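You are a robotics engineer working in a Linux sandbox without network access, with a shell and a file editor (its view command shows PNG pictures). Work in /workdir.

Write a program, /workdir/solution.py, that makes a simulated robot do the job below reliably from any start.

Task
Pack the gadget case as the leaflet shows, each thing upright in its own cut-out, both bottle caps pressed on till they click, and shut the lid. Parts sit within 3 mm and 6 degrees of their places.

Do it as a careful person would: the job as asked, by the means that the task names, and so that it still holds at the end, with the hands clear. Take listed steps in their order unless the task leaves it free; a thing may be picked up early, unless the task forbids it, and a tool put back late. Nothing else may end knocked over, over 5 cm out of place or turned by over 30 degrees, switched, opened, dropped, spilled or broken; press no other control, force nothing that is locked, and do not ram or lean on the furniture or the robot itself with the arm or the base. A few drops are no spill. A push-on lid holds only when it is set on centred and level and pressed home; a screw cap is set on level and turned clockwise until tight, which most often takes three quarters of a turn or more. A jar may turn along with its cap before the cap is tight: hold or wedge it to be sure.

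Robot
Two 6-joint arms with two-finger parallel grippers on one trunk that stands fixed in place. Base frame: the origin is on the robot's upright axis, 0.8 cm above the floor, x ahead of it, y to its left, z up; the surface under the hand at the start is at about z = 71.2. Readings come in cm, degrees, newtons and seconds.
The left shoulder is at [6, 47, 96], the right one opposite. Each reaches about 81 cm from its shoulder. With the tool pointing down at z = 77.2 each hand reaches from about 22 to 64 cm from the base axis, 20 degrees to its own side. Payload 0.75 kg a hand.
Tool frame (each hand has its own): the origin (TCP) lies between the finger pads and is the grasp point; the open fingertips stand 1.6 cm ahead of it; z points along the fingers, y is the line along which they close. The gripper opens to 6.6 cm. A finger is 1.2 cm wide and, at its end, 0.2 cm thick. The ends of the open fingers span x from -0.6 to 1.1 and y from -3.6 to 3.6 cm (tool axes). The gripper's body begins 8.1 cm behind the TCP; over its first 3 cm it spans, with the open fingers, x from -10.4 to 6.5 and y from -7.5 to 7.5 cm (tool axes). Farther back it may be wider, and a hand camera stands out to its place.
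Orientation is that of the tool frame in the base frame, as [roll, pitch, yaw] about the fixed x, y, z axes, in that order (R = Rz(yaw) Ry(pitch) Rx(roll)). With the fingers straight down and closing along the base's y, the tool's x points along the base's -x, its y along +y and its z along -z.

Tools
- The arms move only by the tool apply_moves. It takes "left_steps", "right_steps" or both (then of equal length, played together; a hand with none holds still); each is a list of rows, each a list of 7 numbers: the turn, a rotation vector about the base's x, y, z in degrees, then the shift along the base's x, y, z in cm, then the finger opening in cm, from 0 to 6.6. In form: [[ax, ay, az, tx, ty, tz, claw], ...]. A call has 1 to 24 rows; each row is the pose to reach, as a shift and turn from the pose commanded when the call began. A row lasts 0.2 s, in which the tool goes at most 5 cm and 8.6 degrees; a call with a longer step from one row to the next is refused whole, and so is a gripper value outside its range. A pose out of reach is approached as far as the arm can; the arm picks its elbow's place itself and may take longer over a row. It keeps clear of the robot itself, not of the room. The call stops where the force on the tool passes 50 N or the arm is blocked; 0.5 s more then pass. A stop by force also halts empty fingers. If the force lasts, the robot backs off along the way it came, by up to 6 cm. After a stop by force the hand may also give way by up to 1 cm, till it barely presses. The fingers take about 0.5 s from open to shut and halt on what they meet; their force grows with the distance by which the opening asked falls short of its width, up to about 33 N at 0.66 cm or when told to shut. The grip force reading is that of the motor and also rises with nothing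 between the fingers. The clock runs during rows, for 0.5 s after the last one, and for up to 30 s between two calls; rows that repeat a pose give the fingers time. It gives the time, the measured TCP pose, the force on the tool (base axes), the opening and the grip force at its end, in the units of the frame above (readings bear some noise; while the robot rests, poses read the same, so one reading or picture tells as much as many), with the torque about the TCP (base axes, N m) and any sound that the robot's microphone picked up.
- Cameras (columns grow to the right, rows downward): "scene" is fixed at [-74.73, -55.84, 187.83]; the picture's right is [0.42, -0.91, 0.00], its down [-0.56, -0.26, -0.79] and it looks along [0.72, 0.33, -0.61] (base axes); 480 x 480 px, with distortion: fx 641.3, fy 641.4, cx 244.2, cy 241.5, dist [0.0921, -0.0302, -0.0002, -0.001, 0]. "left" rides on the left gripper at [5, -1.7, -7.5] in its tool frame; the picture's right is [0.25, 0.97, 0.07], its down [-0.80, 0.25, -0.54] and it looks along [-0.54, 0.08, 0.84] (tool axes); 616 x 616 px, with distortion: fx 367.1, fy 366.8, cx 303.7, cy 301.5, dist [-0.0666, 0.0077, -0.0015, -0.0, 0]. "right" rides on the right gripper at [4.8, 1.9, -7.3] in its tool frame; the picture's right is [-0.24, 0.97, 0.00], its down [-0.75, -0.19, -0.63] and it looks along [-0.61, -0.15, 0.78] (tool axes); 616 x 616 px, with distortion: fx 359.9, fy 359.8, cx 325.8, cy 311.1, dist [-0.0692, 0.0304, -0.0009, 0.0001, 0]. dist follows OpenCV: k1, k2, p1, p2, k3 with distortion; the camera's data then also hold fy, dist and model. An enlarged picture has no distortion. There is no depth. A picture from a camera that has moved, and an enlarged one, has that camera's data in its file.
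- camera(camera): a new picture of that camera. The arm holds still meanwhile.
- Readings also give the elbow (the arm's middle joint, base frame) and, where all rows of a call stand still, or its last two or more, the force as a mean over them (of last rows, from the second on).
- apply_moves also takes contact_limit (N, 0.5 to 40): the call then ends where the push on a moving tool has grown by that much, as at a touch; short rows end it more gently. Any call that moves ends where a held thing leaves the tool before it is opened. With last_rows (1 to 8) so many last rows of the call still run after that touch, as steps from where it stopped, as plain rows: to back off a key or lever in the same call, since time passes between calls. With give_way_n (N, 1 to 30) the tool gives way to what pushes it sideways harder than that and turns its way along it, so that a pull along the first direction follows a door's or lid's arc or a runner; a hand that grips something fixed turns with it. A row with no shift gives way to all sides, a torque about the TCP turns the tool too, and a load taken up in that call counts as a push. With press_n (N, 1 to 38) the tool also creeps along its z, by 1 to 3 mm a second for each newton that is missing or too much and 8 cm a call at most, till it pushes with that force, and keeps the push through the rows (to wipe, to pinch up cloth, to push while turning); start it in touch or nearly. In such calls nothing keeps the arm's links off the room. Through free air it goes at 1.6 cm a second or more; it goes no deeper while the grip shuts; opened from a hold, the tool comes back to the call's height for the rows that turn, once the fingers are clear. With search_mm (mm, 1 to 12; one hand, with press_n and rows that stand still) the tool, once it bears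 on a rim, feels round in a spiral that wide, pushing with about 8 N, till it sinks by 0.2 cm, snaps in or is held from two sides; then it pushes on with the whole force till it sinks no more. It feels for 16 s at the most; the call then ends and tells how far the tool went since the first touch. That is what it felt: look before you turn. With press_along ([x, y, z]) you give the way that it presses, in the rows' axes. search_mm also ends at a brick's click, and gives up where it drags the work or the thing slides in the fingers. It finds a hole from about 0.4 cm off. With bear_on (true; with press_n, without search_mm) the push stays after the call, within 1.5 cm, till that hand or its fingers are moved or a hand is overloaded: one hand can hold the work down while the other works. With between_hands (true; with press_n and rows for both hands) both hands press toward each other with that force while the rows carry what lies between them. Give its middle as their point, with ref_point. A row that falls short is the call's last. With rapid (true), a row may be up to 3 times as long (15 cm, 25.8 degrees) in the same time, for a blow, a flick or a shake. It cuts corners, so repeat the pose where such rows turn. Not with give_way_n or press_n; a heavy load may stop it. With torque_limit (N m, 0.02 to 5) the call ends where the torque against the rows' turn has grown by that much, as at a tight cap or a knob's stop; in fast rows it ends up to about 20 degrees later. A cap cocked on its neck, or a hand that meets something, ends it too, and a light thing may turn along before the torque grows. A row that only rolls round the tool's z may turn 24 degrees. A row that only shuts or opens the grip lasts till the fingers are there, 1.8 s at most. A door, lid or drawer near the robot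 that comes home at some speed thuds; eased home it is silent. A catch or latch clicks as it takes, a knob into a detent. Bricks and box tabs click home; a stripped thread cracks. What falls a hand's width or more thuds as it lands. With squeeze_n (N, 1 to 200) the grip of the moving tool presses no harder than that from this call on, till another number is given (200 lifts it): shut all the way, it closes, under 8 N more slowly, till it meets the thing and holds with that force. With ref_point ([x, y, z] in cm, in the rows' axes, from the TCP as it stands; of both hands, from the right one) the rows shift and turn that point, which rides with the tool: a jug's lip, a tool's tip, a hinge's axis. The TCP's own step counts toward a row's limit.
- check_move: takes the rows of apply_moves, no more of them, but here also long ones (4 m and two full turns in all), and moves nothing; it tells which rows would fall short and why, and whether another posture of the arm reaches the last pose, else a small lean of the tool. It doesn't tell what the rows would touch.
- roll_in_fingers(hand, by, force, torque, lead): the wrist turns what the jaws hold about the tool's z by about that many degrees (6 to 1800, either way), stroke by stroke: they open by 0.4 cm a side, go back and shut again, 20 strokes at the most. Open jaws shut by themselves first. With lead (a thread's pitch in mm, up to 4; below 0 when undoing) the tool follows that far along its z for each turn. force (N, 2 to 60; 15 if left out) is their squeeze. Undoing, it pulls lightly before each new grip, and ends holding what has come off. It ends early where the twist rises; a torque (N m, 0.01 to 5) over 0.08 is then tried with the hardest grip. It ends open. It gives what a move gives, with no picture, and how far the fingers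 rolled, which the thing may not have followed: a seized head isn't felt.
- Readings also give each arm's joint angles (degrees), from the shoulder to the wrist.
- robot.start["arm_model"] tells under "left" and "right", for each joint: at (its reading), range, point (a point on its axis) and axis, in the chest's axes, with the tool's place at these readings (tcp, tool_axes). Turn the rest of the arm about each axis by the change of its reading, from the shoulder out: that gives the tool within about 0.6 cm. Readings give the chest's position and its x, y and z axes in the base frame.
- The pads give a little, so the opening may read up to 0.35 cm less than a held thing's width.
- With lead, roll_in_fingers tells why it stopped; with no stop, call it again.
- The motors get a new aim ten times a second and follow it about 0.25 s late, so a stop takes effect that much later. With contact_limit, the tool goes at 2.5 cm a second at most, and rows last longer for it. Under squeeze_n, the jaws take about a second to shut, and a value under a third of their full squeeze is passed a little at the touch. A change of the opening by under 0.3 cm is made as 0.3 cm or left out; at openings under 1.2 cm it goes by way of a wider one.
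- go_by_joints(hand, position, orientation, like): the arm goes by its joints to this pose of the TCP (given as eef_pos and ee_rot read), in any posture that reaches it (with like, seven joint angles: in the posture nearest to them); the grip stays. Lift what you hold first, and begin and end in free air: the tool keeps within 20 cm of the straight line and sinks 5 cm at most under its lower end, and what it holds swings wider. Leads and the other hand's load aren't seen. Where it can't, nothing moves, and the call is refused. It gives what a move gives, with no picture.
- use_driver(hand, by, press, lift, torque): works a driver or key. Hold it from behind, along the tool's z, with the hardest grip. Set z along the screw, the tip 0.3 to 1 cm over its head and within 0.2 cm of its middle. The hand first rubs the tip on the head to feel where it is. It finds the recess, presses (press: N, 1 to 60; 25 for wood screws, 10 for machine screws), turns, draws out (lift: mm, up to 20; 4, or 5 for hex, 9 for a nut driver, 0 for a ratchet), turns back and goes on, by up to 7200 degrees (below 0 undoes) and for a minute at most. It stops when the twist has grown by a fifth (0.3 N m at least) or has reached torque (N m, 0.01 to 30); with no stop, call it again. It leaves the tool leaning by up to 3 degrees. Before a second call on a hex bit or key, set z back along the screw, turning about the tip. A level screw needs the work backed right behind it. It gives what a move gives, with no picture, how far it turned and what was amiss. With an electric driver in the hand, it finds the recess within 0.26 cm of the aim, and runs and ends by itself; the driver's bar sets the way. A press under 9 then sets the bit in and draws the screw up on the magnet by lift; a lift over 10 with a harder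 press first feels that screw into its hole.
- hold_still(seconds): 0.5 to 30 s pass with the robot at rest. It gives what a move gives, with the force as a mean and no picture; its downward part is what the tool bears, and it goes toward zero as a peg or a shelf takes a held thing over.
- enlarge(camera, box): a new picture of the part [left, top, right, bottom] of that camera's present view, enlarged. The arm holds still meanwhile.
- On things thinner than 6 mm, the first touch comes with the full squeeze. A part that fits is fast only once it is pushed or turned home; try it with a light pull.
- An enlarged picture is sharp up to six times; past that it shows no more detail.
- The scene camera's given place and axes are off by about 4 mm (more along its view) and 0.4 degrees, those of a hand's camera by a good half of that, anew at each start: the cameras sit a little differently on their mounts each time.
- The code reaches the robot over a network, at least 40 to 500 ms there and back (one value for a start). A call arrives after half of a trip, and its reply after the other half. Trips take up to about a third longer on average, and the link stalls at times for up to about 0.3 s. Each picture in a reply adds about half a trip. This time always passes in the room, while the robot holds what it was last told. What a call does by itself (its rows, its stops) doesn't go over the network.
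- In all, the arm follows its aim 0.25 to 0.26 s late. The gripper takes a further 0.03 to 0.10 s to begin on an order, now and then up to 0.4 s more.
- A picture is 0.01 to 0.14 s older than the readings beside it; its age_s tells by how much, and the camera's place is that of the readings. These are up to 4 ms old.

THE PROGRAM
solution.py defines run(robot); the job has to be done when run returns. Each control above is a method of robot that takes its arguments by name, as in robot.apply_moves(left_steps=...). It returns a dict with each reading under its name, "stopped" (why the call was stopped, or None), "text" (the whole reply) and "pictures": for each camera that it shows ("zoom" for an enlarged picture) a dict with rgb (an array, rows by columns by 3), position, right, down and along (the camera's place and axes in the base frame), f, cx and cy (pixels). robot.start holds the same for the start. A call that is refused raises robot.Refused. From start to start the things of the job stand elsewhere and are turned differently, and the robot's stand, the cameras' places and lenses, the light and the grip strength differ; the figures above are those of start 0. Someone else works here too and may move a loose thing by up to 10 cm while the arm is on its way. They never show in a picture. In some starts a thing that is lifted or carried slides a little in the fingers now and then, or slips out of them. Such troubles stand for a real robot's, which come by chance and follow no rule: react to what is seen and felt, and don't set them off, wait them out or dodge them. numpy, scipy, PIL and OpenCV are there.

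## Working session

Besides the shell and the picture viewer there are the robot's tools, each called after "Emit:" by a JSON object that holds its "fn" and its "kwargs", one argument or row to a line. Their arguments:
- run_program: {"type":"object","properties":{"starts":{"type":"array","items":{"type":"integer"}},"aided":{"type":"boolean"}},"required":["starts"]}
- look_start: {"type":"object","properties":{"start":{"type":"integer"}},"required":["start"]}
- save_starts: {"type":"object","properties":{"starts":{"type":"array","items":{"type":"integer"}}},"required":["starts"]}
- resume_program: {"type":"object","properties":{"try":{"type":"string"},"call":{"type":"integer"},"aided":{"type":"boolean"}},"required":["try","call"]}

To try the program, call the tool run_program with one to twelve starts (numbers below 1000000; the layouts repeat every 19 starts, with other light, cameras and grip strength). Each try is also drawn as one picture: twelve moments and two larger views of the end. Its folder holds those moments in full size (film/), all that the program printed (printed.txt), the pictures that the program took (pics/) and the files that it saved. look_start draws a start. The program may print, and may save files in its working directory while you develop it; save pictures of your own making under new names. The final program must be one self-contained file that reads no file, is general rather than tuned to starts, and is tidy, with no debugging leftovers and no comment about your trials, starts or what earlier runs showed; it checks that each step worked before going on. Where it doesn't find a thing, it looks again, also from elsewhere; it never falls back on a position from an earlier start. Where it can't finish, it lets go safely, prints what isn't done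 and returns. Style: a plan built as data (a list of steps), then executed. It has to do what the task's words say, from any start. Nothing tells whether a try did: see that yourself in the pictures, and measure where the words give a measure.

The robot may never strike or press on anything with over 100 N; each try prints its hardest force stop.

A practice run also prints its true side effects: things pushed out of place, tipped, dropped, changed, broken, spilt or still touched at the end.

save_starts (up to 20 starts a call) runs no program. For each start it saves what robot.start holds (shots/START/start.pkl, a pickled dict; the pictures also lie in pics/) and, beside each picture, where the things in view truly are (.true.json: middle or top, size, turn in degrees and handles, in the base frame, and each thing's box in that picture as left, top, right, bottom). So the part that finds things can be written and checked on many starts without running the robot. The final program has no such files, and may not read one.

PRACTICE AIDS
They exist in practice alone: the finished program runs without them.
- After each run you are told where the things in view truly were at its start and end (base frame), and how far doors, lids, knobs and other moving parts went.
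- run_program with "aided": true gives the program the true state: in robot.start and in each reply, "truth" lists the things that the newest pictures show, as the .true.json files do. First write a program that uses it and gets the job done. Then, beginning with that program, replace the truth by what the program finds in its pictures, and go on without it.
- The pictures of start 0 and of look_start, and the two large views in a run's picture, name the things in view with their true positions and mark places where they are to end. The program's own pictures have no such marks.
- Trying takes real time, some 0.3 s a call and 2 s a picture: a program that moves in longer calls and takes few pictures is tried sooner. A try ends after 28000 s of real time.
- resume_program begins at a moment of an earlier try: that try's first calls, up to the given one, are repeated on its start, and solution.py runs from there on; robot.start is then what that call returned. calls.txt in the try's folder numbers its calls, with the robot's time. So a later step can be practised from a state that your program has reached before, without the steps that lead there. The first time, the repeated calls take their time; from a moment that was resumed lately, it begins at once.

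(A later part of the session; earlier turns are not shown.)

```bash
cd /workdir && wc -l src/* && cat build.sh rec.py x1.py && ls
```

```text
   151 src/a_geometry.py
   332 src/b_bodies.py
   261 src/c_vision.py
   326 src/d_arm.py
   125 src/e_space.py
   366 src/f_scene.py
   184 src/g_plan.py
   257 src/h_job.py
    29 src/z_run.py
  2031 total
#!/bin/sh
# build.sh [dev]
cd /workdir; python - "$@" <<'P'
import glob,sys
s='\n\n'.join(open(f).read() for f in sorted(glob.glob('src/[a-z]_*.py')))
for f in sys.argv[1:]: s+='\n\n'+open(f).read()
open('solution.py','w').write(s);compile(s,'solution.py','exec');print(s.count('\n'),'lines')
P


# ======== development recorder (not part of the final program)
import pickle as _pk, time as _time, traceback as _tb
np.set_printoptions(suppress=True);_LOG=[];_NOTES=[];_OV={}
def note(*a):
    _NOTES.append('[%d] '%(len(_LOG)-1)+' '.join(str(np.round(x,2)) if isinstance(x,(np.ndarray,float,np.floating)) else str(x) for x in a))
class _Rec:
    def __init__(s,r): s._r=r;s.start=_RESUME or r.start;s.Refused=r.Refused;s._add('start',{},s.start)
    def _add(s,name,kw,r):
        d=dict(r);d['pictures']={c:{**{k:v for k,v in p.items() if k!='rgb'},'png':cv2.imencode('.png',p['rgb'])[1]} for c,p in r.get('pictures',{}).items()}
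        _LOG.append((name,kw,d))
        snd=[l for l in r['text'].split('\n') if l.lower().startswith(('sound','heard')) or 'thud' in l or 'click' in l or 'out of reach' in l] if name!='start' else []
        if snd or r.get('stopped'): note('REPLY',r.get('stopped'),snd)
    def __getattr__(s,name):
        def call(**kw):
            try: r=getattr(s._r,name)(**kw)
            except s._r.Refused as e: _LOG.append((name,kw,str(e)));note('REFUSED',name,e);raise
            s._add(name,kw,r);return r
        return call
_look=Arm.look;_fit=View.fit;_run=run
def _look2(s):
    v=_look(s);v.n=len(_LOG)-1;return v
def _fit2(s,body,guess,cov,others=(),*a,**k):
    f=_fit(s,body,guess,cov,others,*a,**k);d=untwist(inv(guess)@f.pose);n=getattr(s,'n',0)
    note('   fit v%d'%n,body.name,'m%.2f s%.0f'%(f.match,f.seen),(f.pose-guess)[:3,3],np.degrees(d[3:]).round(1))
    e=body.edges(f.pose,s.eye,others);_OV.setdefault(n,[]).append((body.name,f.match,np.float32(s.project(f.pose,e.points)),f.pose,guess,s.camera,Body.scale));return f
def _wrap(cls,name,before=None,after=None):
    f=getattr(cls,name)
    def g(*a,**k):
        if before: before(*a,**k)
        r=f(*a,**k)
        if after: after(r,*a,**k)
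        return r
    setattr(cls,name,g)
import sys as _sys
def _followed(r,a,path,push=0):
    W=a.true_frames(path[-1])[6];p=a.load.local[:3,3] if a.load else Fingers.TIP;R=_LOG[-1][2]
    note(' ',_sys._getframe(2).f_code.co_name[:2],a.name[0],'miss',moved(a.pose,p)-moved(W,p),np.degrees(untwist(a.pose@inv(W))[3:]).round(1),'F',np.round(R[a.name+'_wrist_force']),'w',a.opening,*(['push',push] if push else []))
_wrap(Arm,'follow',after=_followed)
_wrap(Arm,'grip',after=lambda r,a,*x,**k:note('  grip',a.claw,'->',a.opening,_LOG[-1][2][a.name+'_grasp_force']))
_wrap(Packer,'pick_up',before=lambda s,t,g:note('PICK',t.name,g.arm.name,t.pose[:3,3],'w',g.width,'tool z',(t.pose@g.tool)[:3,2],'x',(t.pose@g.tool)[:3,0]))
_wrap(Packer,'set_down',before=lambda s,t,st:note('PUT',t.name,st.holder and st.holder.name,st.local[:3,3],round(heading(st.local)),'depth',st.depth))
def _checkpoint(s,name=''):
    arms=s.scene.arms;r=arms[0].robot
    for a in arms: a.robot=None
    _STATES[len(_LOG)-1]=(name,_pk.dumps((Body.scale,s.scene.calibration.values,[(a.mount,a.errors,a.aim,a.claw) for a in arms],s.scene.trays,s.scene.lid.angle,{b.name:(b.pose,b.is_packed,b.has_clicked) for b in s.scene.bodies()})))
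    for a in arms: a.robot=r
    note('STEP',name)
_STATES={};_TROUBLES=[]
_wrap(Packer,'persist',before=lambda s,*a:_checkpoint(s,_sys._getframe(2).f_code.co_name))
_PRINT=print
def print(*a):
    if a[0]!=' ': _PRINT(*a)
_wrap(Lid,'turn_to',after=lambda r,s,c,a:note('LID',a))
_wrap(Packer,'press',before=lambda s,b,*a:note('PRESS',b.name))
def _trouble(s,*a): Exception.__init__(s,*a);note('TROUBLE',*a);_TROUBLES.append('%d %s'%(len(_LOG)-1,a[0]))
Trouble.__init__=_trouble
def resume(run,n):
    global _RESUME
    L,_=_pk.load(open(f'/workdir/runs/{run}/log.pkl','rb'));st=_pk.loads(_pk.load(open(f'/workdir/runs/{run}/states.pkl','rb'))[n][1])
    while 'left_eef_pos' not in L[n][2]: n-=1
    _RESUME={**L[n][2],'pictures':{c:{**p,'rgb':cv2.imdecode(p['png'],1)} for c,p in L[0][2]['pictures'].items()}};del L
    def restore(s):
        S=s.scene;Body.scale,v,A,S.trays,S.lid.angle,B=st;S.calibration.values=v[:62]
        for a,x in zip(S.arms,A): a.mount,a.errors,a.aim,a.claw=x
        S.case.put(B['case'][0]);S.lid.put(B['lid'][0],S.case)
        for k,t in S.things.items():
            if k in B:
                t.put(B[k][0]);t.has_clicked=B[k][2] if len(B[k])>2 else k=='gold cap'
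                if B[k][1]: t.parent,t.local=t.seat.holder,t.seat.local
    PLAN[0]=(restore,)
_RESUME=None
Arm.look=_look2;View.fit=_fit2
def run(robot):
    t0=_time.time();c0=_time.process_time()
    try: _run(_Rec(robot))
    except Trouble: pass
    except Exception: print(_tb.format_exc()[-200:]);note(_tb.format_exc())
    print(' | '.join(_TROUBLES)[:700]);_pk.dump(_STATES,open('states.pkl','wb'))
    print('calls',len(_LOG),'pics',sum(l[0]=='camera' for l in _LOG),'real %.0f cpu %.0f mem %d'%(_time.time()-t0,_time.process_time()-c0,__import__('resource').getrusage(0).ru_maxrss/1000))
    _pk.dump((_LOG,_OV),open('log.pkl','wb'));open('notes.txt','w').write('\n'.join(_NOTES)+'\n')
resume('011_start13',428)
an1.py
an2.py
an3.py
build.sh
cache
cal_case.py
dev.py
e1.py
e2.py
e3.py
e4.py
ed.py
geo.py
kin_fit.py
lib0.py
n.sh
off.py
pics
rec.py
replay.py
runs
shapefit.py
shots
show.py
solution.py
src
src_021
start0
t1.py
t10.py
t11.py
t12.py
t13.py
t14.py
t15.py
t16.py
t2.py
t20.py
t21.py
t22.py
t23.py
t24.py
t3.py
t4.py
t5.py
t6.py
t7.py
t8.py
t9.py
tmp
tr.py
util.py
x1.py
```

```bash
cd /workdir && cat src/a_geometry.py src/b_bodies.py
```

```text
"""Packs the gadget case as its leaflet shows and shuts the lid.

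Things are found by fitting the outlines of their shapes to the hand cameras' pictures.
Sightings of the case also calibrate the arms. Units are cm, degrees and newtons; a twist
is a small motion (shift, rotation vector in radians).
"""
import math
from collections import namedtuple
from contextlib import suppress
from functools import cache
from itertools import product

import cv2
import numpy as np
from numpy.linalg import inv, norm
from scipy.spatial.transform import Rotation


class Trouble(Exception):
    """A step has not worked."""


# ---------------------------------------------------------------- geometry

def pose(x=0., y=0., z=0., yaw=0., pitch=0., roll=0.):
    """The rigid transform with this shift and the turn Rz(yaw) Ry(pitch) Rx(roll)."""
    (ca, sa), (cb, sb), (cc, sc) = ((math.cos(a), math.sin(a))
                                    for a in map(math.radians, (yaw, pitch, roll)))
    return np.array([[ca * cb, ca * sb * sc - sa * cc, ca * sb * cc + sa * sc, x],
                     [sa * cb, sa * sb * sc + ca * cc, sa * sb * cc - ca * sc, y],
                     [-sb, cb * sc, cb * cc, z],
                     [0, 0, 0, 1]])


def moved(frame, points):
    return points @ frame[:3, :3].T + frame[:3, 3]


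def raised(frame, height):
    return pose(z=height) @ frame


def backed(tool, way):
    """A tool's pose drawn back as near straight up as the plane between its fingers allows."""
    up = np.array([0, 0, 1]) - tool[2, 1] * tool[:3, 1]
    return pose(*way * up / up[2]) @ tool


def twist(motion):
    """The transform of a twist, or the transforms of a stack of them."""
    motion = np.array(motion, float)
    frame = np.tile(np.eye(4), motion.shape[:-1] + (1, 1))
    frame[..., :3, :3] = Rotation.from_rotvec(motion[..., 3:]).as_matrix()
    frame[..., :3, 3] = motion[..., :3]
    return frame


def untwist(frame):
    return np.r_[frame[:3, 3], Rotation.from_matrix(frame[:3, :3]).as_rotvec()]


def adjoint(frame):
    """Takes twists that are given in a frame to that frame's parent."""
    turn, shift = frame[:3, :3], frame[:3, 3]
    return np.block([[turn, np.cross(shift, turn.T).T], [np.zeros((3, 3)), turn]])


def spread(frame, shift, turn, axes=None):
    """Covariance of a pose that is off by so many cm and degrees (by default in room axes)."""
    axes = pose(*frame[:3, 3]) if axes is None else axes
    sigma = np.r_[np.ones(3) * shift, np.radians(np.ones(3) * turn)]
    root = adjoint(inv(frame) @ axes) * sigma
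    return root @ root.T


def heading(frame):
    return math.degrees(math.atan2(-frame[0, 1], frame[1, 1]))


def lean(frame):
    return math.degrees(math.acos(np.clip(frame[2, 2], -1, 1)))


def ring(size, radius, z, at=(0, 0), inset=0.):
    """A level rectangle with round corners, counter-clockwise."""
    half = np.maximum(np.array(size[:2]) / 2 - inset, 0.01)
    radius = np.clip(radius - inset, 0.01, half.min())
    arc = np.linspace(0, math.pi / 2, 7 if radius > 0.45 else 3)
    angle = np.concatenate([arc + k * math.pi / 2 for k in range(4)])
    corner = np.repeat([(1, 1), (-1, 1), (-1, -1), (1, -1)], len(arc), 0) * (half - radius)
    flat = corner + radius * np.c_[np.cos(angle), np.sin(angle)] + at
    return np.c_[flat, np.full(len(flat), z)]


def along(loop, spacing):
    """Evenly spaced points on a closed line, and the line's direction at each."""
    step = np.roll(loop, -1, 0) - loop
    length = norm(step, axis=1) + 1e-9
    end = np.cumsum(length)
    count = max(8, int(end[-1] / spacing))
    way = (np.arange(count) + 0.5) * end[-1] / count
    k = np.searchsorted(end, way)
    direction = step[k] / length[k, None]
    return loop[k] + direction * (way - end[k] + length[k])[:, None], direction


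FACET_AXES = np.array([pose(yaw=yaw, pitch=pitch)[:3, :3] for yaw, pitch in
                       [(0, 0), (0, 180), *product(np.arange(0, 360, 22.5), (45, 90, 135))]])
FACETS = FACET_AXES[:, :, 2].T.copy()
# The turns that lay a box on each of its faces, the upright one first.
FACES = [pose(), pose(pitch=90), pose(pitch=-90), pose(roll=90), pose(roll=-90), pose(pitch=180)]


class Solid:
    """A convex piece of a body."""

    def __init__(self, points):
        self.points = np.array(points, float)
        self.support = (self.points @ FACETS).max(0)

    def silhouette(self, eye):
        rays = (self.points - eye) @ FACET_AXES[np.argmax(eye @ FACETS - self.support)]
        flat = rays[:, :2] / np.maximum(-rays[:, 2:], 1e-3)
        return self.points[cv2.convexHull(flat.astype(np.float32), returnPoints=False)[:, 0]]

    def hides(self, eye, points, margin):
        """Which of the points are behind or inside the solid, grown by the margin."""
        rate = (eye - points) @ FACETS + 1e-9
        cut = (self.support + margin - points @ FACETS) / rate
        return np.where(rate < 0, cut, 0).max(1) < np.where(rate > 0, cut, 1).min(1)


def prism(size, radius, profile, at=(0, 0)):
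    """A solid made of rings; the profile lists each ring's (inset, height)."""
    return Solid(np.concatenate([ring(size, radius, z, at, inset) for inset, z in profile]))


def block(size, low, high, at=(0, 0), radius=0.):
    return prism(size, radius, [(0, low), (0, high)], at)


def pebble(size, low, high, radius, at=(0, 0)):
    """A box with all its edges rounded."""
    arc = [(radius * (1 - math.cos(a)), radius * (1 - math.sin(a)))
           for a in np.linspace(0, math.pi / 2, 5)]
    return prism(size, radius, [(i, z) for i, d in arc for z in (low + d, high - d)], at)


def drum(width, low, high, bevel=(0, 0)):
    """A cylinder whose top edge is bevelled by (inset, height)."""
    return prism((width, width), width / 2, [(0, low), (0, high - bevel[1]), (bevel[0], high)])
# ---------------------------------------------------------------- the things' shapes

# side: +1 where the outside of the line is the lighter, -1 where it is the darker, else 0.
# owners: solids that cannot hide the line. through: openings that the sight must pass.
Line = namedtuple("Line", "loop side weight owners through", defaults=(0, 1., (), ()))
Edges = namedtuple("Edges", "points directions side weight")
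# What tells which way round a thing is: light (+1) or dark (-1) ink on its top, or on its side at z.
Mark = namedtuple("Mark", "text ink x height width z", defaults=(None,))


class Stop(namedtuple("Stop", "holder local depth")):
    """A place to set something down, in a holder's unscaled frame or the room's, and its depth."""

    @property
    def pose(self):
        if self.holder is None:
            return self.local
        return self.holder.pose @ pose(*self.local[:3, 3] * (Body.scale - 1)) @ self.local


class Body:
    """A rigid shape with its origin in the middle of its foot. All share one scale."""

    scale = 0.96
    spacing = 0.35
    cut_outs, is_soft, has_fallen = (), False, False
    # The turns that leave the outline about as it is, what speaks for each, and the one believed.
    alike, votes, choice = FACES[:1], 0, 0

    def __init__(self, name, solids, creases=()):
        self.name, self.solids, self.creases = name, solids, creases
        self.points = np.concatenate([solid.points for solid in solids])
        self.size = np.ptp(self.points, axis=0)
        self.parent = self.local = self.last_place = self.seat = None
        self.contents, self.has_clicked = [], False

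    @property
    def pose(self):
        if self.is_packed:
            return self.seat.pose
        return self.local if self.parent is None else self.parent.pose @ self.local

    def put(self, frame, parent=None):
        """Notes where the body is (None: unknown) and what it rides on."""
        if self.local is not None:
            self.last_place = self.pose
        self.parent = parent
        self.local = frame if parent is None else inv(parent.pose) @ frame

    @property
    def is_packed(self):
        return self.seat is not None and self.local is self.seat.local

    @property
    def is_stuck(self):
        """Whether it stands part of the way down into its seat."""
        x, y, z = (inv(self.seat.pose) @ self.pose)[:3, 3]
        return not self.is_held and math.hypot(x, y) < 0.3 and 0 < z < self.seat.depth - 0.4

    @property
    def is_held(self):
        return isinstance(self.parent, Arm)

    def belongs(self, holder, place, depth):
        self.seat = Stop(holder, pose(*place), depth)
        holder.contents.append(self)

    def note_seat(self):
        """Counts the body as packed if it has sunk into its seat all round, the right way round."""
        if self.seat.holder.local is not None:
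            off = inv(self.seat.pose) @ self.pose
            foot = moved(off, ring(self.size, 0, 0))[:, 2]
            askew = min(abs((heading(off) - yaw + 180) % 360 - 180) for yaw in self.same)
            if (norm(off[:2, 3]) < 0.45 and max(askew, lean(off)) < 10
                    and max(abs(foot) if self.is_soft else foot) < 0.45):
                self.parent, self.local = self.seat.holder, self.seat.local

    def family(self):
        """The body and all that is packed in it."""
        return [self] + [kin for thing in self.contents if thing.is_packed for kin in thing.family()]

    @property
    def middle(self):
        return self.at(self.size * (0, 0, 0.5))

    def sized(self, frame):
        return frame * (self.scale, self.scale, self.scale, 1)

    def at(self, points):
        """Where points of the unscaled shape are in the room."""
        return moved(self.sized(self.pose), points)

    def ways_round(self, frame):
        """The poses that give about the same outline as this one."""
        middle = pose(z=self.size[2] * self.scale / 2)
        return np.array([frame @ middle @ inv(self.alike[self.choice]) @ turn @ inv(middle)
                         for turn in self.alike if self.has_fallen or turn[2, 2] > 0.5])

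    def lines(self, eye):
        return ([Line(solid.silhouette(eye), owners=[solid]) for solid in self.solids]
                + [Line(loop, weight=0.3) for loop in self.creases])

    def edges(self, frame, eye, others=()):
        """Points on the lines that show from the eye when the body stands at the frame."""
        own_eye = moved(inv(self.sized(frame)), eye)
        lines = self.lines(own_eye)
        samples = [along(line.loop, self.spacing) for line in lines]
        points, directions = (np.concatenate(column) for column in zip(*samples))
        source = np.repeat(range(len(lines)), [len(p) for p, _ in samples])
        shown = np.ones(len(points), bool)
        for k, line in enumerate(lines):
            for opening in line.through:
                shown[source == k] &= opening.hides(own_eye, 2 * samples[k][0] - own_eye, 0.005)
        for solid in self.solids:
            owned = np.array([solid in line.owners for line in lines])[source]
            shown &= owned | ~solid.hides(own_eye, points, -0.04)
        for other in others:
            back = inv(other.sized(other.pose))
            for solid in other.solids:
                there = moved(back @ self.sized(frame), points[shown])
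                shown[shown] = ~solid.hides(moved(back, eye), there, 0.03)
        side, weight = np.array([(line.side, line.weight) for line in lines])[source[shown]].T
        return Edges(points[shown] * self.scale, directions[shown], side, weight)


class Thing(Body):
    """Something to pack. Its axes are those of the case when it is packed.

    same: the turns about its upright axis that make no difference."""

    def __init__(self, name, colour, solids, crease=None, mark=None, same=(0,)):
        super().__init__(name, solids, [] if crease is None else [crease])
        self.colour, self.mark, self.same, self.is_round = colour, mark, same, len(same) > 4
        self.handle = max(solids, key=lambda solid: np.ptp(solid.points[:, 0]))
        turns = [FACES[0], FACES[5]] if self.is_round else [
            pose(yaw=yaw) @ face for face in FACES for yaw in range(0, 360, 90)]
        self.alike = [turn for turn in turns if abs(abs(moved(turn, self.size)) - self.size).max() < 0.25]


def box_thing(name, colour, size, radius, *more, **details):
    crease = ring(size, radius, size[2] - 0.22 * radius, inset=0.22 * radius)
    return Thing(name, colour, [pebble(size, 0, size[2], radius), *more], crease, **details)


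def round_thing(name, colour, top, *solids, mark=None):
    crease = ring((top[0], top[0]), top[0], top[1])
    return Thing(name, colour, list(solids), crease, mark, range(0, 360, 15))


class CutOut:
    """A light-floored hole with a bevelled mouth in a slab of dark foam."""

    def __init__(self, thing, foam, x, y, floor):
        self.thing, self.foam, self.place = thing, foam, np.array([x, y, floor])
        self.top = foam.points[:, 2].max()
        radius, play = (thing.size[0] / 2, 0.055) if thing.is_round else (-1, 0.07)
        self.rings = [ring(thing.size, radius, z, (x, y), -wider) for z, wider in
                      ((floor, play), (self.top - 0.27, play), (self.top, play + 0.18))]
        self.openings = [Solid(loop) for loop in self.rings]

    def lines(self):
        light = [Line(loop, -1, 1., [self.foam], self.openings[:k] + self.openings[k + 1:])
                 for k, loop in enumerate(self.rings)]
        return light + [Line(self.rings[1], 0, 0.15, [self.foam], self.openings[2:]),
                        Line(self.rings[2], 0, 0.15, [self.foam])]


class Holder(Body):
    """A dark body with cut-outs: the case or its insert."""

    spacing = 0.45
    colour, mark, same, is_round = None, None, (0,), False

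    def __init__(self, name, hull, solids, creases, cut_outs, handle=None):
        super().__init__(name, solids, creases)
        self.hull, self.cut_outs, self.handle, self.is_soft = hull, cut_outs, handle, bool(handle)
        for cut_out in cut_outs:
            cut_out.thing.belongs(self, cut_out.place, cut_out.top - cut_out.place[2])

    def lines(self, eye):
        lines = [Line(self.hull.silhouette(eye), int(self.parent is None), 0.6, self.solids)]
        lines += [Line(loop, weight=0.2) for loop in self.creases]
        if self.handle:
            lines.append(Line(self.handle.silhouette(eye), owners=[self.handle]))
        for cut_out in self.cut_outs:
            if not cut_out.thing.is_packed:
                lines += cut_out.lines()
        return lines

    def edges(self, frame, eye, others=()):
        """Its own edges and those of all that is packed in it."""
        family = self.family()
        if len(family) == 1:
            edges = super().edges(frame, eye, others)
            if not self.is_held:
                return edges
            # A grip on the tab squashes all of the foam along the line between the pads.
            true = abs(edges.directions @ self.local[1, :3]) > 0.95
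            return Edges(*(column[true] for column in edges))
        eye, parts = moved(self.pose @ inv(frame), eye), []
        for body in family:
            rest = [other for other in dict.fromkeys((*family, *others)) if other is not body]
            edges, inside = Body.edges(body, body.pose, eye, rest), inv(self.pose) @ body.pose
            parts.append((moved(inside, edges.points), edges.directions @ inside[:3, :3].T,
                          edges.side, edges.weight * (1 if body is self else 0.4)))
        return Edges(*map(np.concatenate, zip(*parts)))


class Lid(Body):
    """The case's lid, its origin on the hinge. It has a light lining and a pull tab."""

    spacing = 0.6
    HINGE = np.array([9.76, 0, 5.03])

    def __init__(self):
        size, at = (19.2, 26.8), (-9.6, 0)
        self.hull = prism(size, 0.82, [(0.3, 0), (0, 0.3), (0, 3.55), (0.25, 3.8)], at)
        self.tab = block((1.3, 4.9), 0.3, 0.9, (-19.8, 0))
        walls = [block((0.34, 26), 0.1, 3.5, (x, 0)) for x in (-0.2, -19)]
        walls += [block((18.4, 0.34), 0.1, 3.5, (-9.6, y)) for y in (-13.2, 13.2)]
        super().__init__("lid", [self.tab, block((18.7, 26.3), 3.5, 3.8, at)] + walls)
        self.lining, self.mouth = ring((16.87, 24.49), 0, 3.46, at), ring(size, 0.82, 0, at, 0.25)
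        self.angle = None

    def lines(self, eye):
        return [Line(self.hull.silhouette(eye), 1, 0.5, self.solids[1:]),
                Line(self.tab.silhouette(eye), 0, 1., [self.tab]),
                Line(self.lining[::-1], -1, 1., self.solids if eye[2] < 0 else (), [Solid(self.mouth)])]

    def opened(self, case, angle):
        return case.pose @ pose(*self.HINGE * self.scale, pitch=angle)

    def turn_to(self, case, angle):
        self.angle = angle
        self.put(self.opened(case, angle), case)


class Tray(Body):
    """A tray, with a fence beyond its outer side that stands for the room's other things."""

    scale = 1.
    FLOOR, RIM = 0.27, 0.9

    def __init__(self, frame, length, width, side):
        rims = [block((0.3, width), 0, self.RIM, (x * length / 2, 0)) for x in (-1, 1)]
        rims += [block((length, 0.3), 0, self.RIM, (0, y * width / 2)) for y in (-1, 1)]
        fence = block((40, 10), 0, 18, (8, side * (width / 2 + 10.5)))
        super().__init__("tray", [block((length, width), 0, self.FLOOR), *rims, fence])
        self.put(frame)


def make_things():
    mouse = prism((8.4, 5.2), 2.03, [(0, 0), (0, 1.88), (0.3, 2.3), (1.2, 2.67), (2.2, 2.8)])
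    things = [
        box_thing("battery bank", (48, 143, 141), (8.4, 4.2, 2.4), 0.5,
                  mark=Mark("5000", 1, 1.23, 1.13, 3.2)),
        box_thing("folding charger", (220, 217, 220), (5.8, 3.6, 2.6), 0.4,
                  mark=Mark("30 W", -1, 0.9, 0.85, 2.7)),
        box_thing("fast charger", (190, 155, 52), (4.2, 2.8, 2.6), 0.43,
                  mark=Mark("20 W", -1, 0.63, 0.68, 2.15)),
        Thing("mouse", (142, 140, 145), [mouse], mark=Mark("|", -1, 1.82, 1.4, 0.45)),
        round_thing("cologne", (140, 90, 43), (3, 4.97),
                    drum(3, 0, 5.28, (0.27, 0.3)), drum(1.2, 5.28, 6.5, (0.17, 0.35))),
        round_thing("lip balm", (182, 130, 142), (1.9, 6.5), drum(1.9, 0, 6.6, (0.05, 0.05)),
                    mark=Mark("_", -1, 0, 0.07, 0.8, 4.62)),
        box_thing("adaptor", (69, 143, 79), (3.2, 3.2, 5.2), 0.31,
                  mark=Mark("* *", -1, 0, 0.8, 2), same=(0, 180)),
        round_thing("flashlight", (141, 50, 45), (2.23, 6.8),
                    drum(2.4, 0, 5.28), drum(2.7, 5.28, 6.8), mark=Mark(".", 1, 0, 2.23, 2.23)),
        box_thing("mist bottle", (66, 74, 125), (2.2, 3.6, 4.97), 0.3,
                  drum(1.2, 4.97, 6.2, (0.17, 0.35)), same=(0, 180)),
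        box_thing("earbud case", (132, 101, 168), (5.8, 4.4, 2.4), 0.93,
                  mark=Mark("_", -1, 1.2, 0.1, 2.4)),
        box_thing("card reader", (208, 208, 206), (5.6, 2.2, 2), 0.2,
                  mark=Mark("CARD", -1, 0.13, 0.48, 1.68)),
        round_thing("cable reel", (221, 212, 190), (4.4, 1.97),
                    drum(4.4, 0, 2.1, (0.13, 0.13)), drum(1.77, 2.1, 2.25),
                    mark=Mark(".", -1, 0, 1.77, 1.77)),
        box_thing("mint tin", (137, 85, 64), (5, 3, 2), 0.42,
                  mark=Mark("MINTS", 1, 0.73, 0.65, 2.35)),
        round_thing("gold cap", (181, 153, 66), (1.92, 1.7), drum(2.2, 0, 1.7, (0.14, 0.14))),
        round_thing("blue cap", (60, 72, 135), (1.62, 1.7), drum(1.9, 0, 1.7, (0.14, 0.14)))]
    return {thing.name: thing for thing in things}


def make_case(things):
    size = (19.2, 26.8)
    front, back = block((10.1, 26.1), 0, 1.58, (-4.2, 0)), block((8.1, 26.1), 0, 2.77, (5.2, 0))
    divider = block((0.36, 26), 0, 4.51, (0.98, 0))
    walls = [block((0.34, 25.6), 0, 4.85, (x, 0)) for x in (-9.39, 9.39)]
    walls += [block((18, 0.34), 0, 4.85, (0, y)) for y in (-13.19, 13.19)]
    posts = [block((1.1, 1.1), 0, 3.72, at) for at in product((-8.65, 0.15), (-12.5, 12.5))]
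    rows = [(front, -4.19, {"battery bank": 8.85, "folding charger": 2.91,
                            "fast charger": -2.33, "mouse": -8.37}),
            (back, 5.21, {"cologne": 9.99, "lip balm": 5.085, "adaptor": 0.285,
                         "flashlight": -4.89, "mist bottle": -9.81})]
    cut_outs = [CutOut(things[name], foam, x, y, 0.4)
                for foam, x, row in rows for name, y in row.items()]
    creases = [ring((0.36, 26), 0, 4.51, (0.98, 0)), ring(size, 0.82, 4.92, inset=0.32)]
    hull = prism(size, 0.82, [(0, 0.13), (0, 4.56), (0.3, 4.9)])
    return Holder("case", hull, [front, back, divider] + walls + posts, creases, cut_outs)


def make_insert(things):
    foam = block((9.82, 25.83), 0.3, 1.1)
    tab = pebble((5, 1), 1, 4, 0.35, (0, 0.08))
    row = {"earbud case": 9.23, "card reader": 3.96, "cable reel": -4.6, "mint tin": -10.18}
    cut_outs = [CutOut(things[name], foam, 0, y, 0.3) for name, y in row.items()]
    return Holder("insert", foam, [foam, tab], [], cut_outs, tab)


class Fingers(Body):
    """The two fingers in the tool's frame: their tips, then their roots."""

    scale, spacing = 1., 0.15
    TIP, PAD = np.array([0.36, 0, 1.55]), np.array([0.33, 0, 0.95])
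    # Cross-sections: z, the span in x, the span outward from the opening.
    TIPS = [(1.55, (-0.12, 0.84), (0, 0.16)), (-3, (-1.72, 1.78), (0.43, 2.09))]
    ROOTS = [(-2.2, (-1.6, 1.9), (0.25, 1.85)), (-4, (-2.2, 3.3), (0.4, 2.5)),
             (-5.8, (-2.6, 3.1), (0.55, 2.7)), (-8, (-1.8, 2), (0.7, 2.6))]

    def __init__(self, opening):
        super().__init__("fingers", [
            Solid([(x, side * (opening / 2 + y), z) for z, xs, ys in part for x in xs for y in ys])
            for part in (self.TIPS, self.ROOTS) for side in (1, -1)])

    def lines(self, eye):
        return [Line(tip.silhouette(eye), 1, 1., self.solids) for tip in self.solids[:2]]

    def edges(self, frame, eye, others=()):
        edges = super().edges(frame, eye, others)
        return Edges(*(column[edges.points[:, 2] > -0.9] for column in edges))
```

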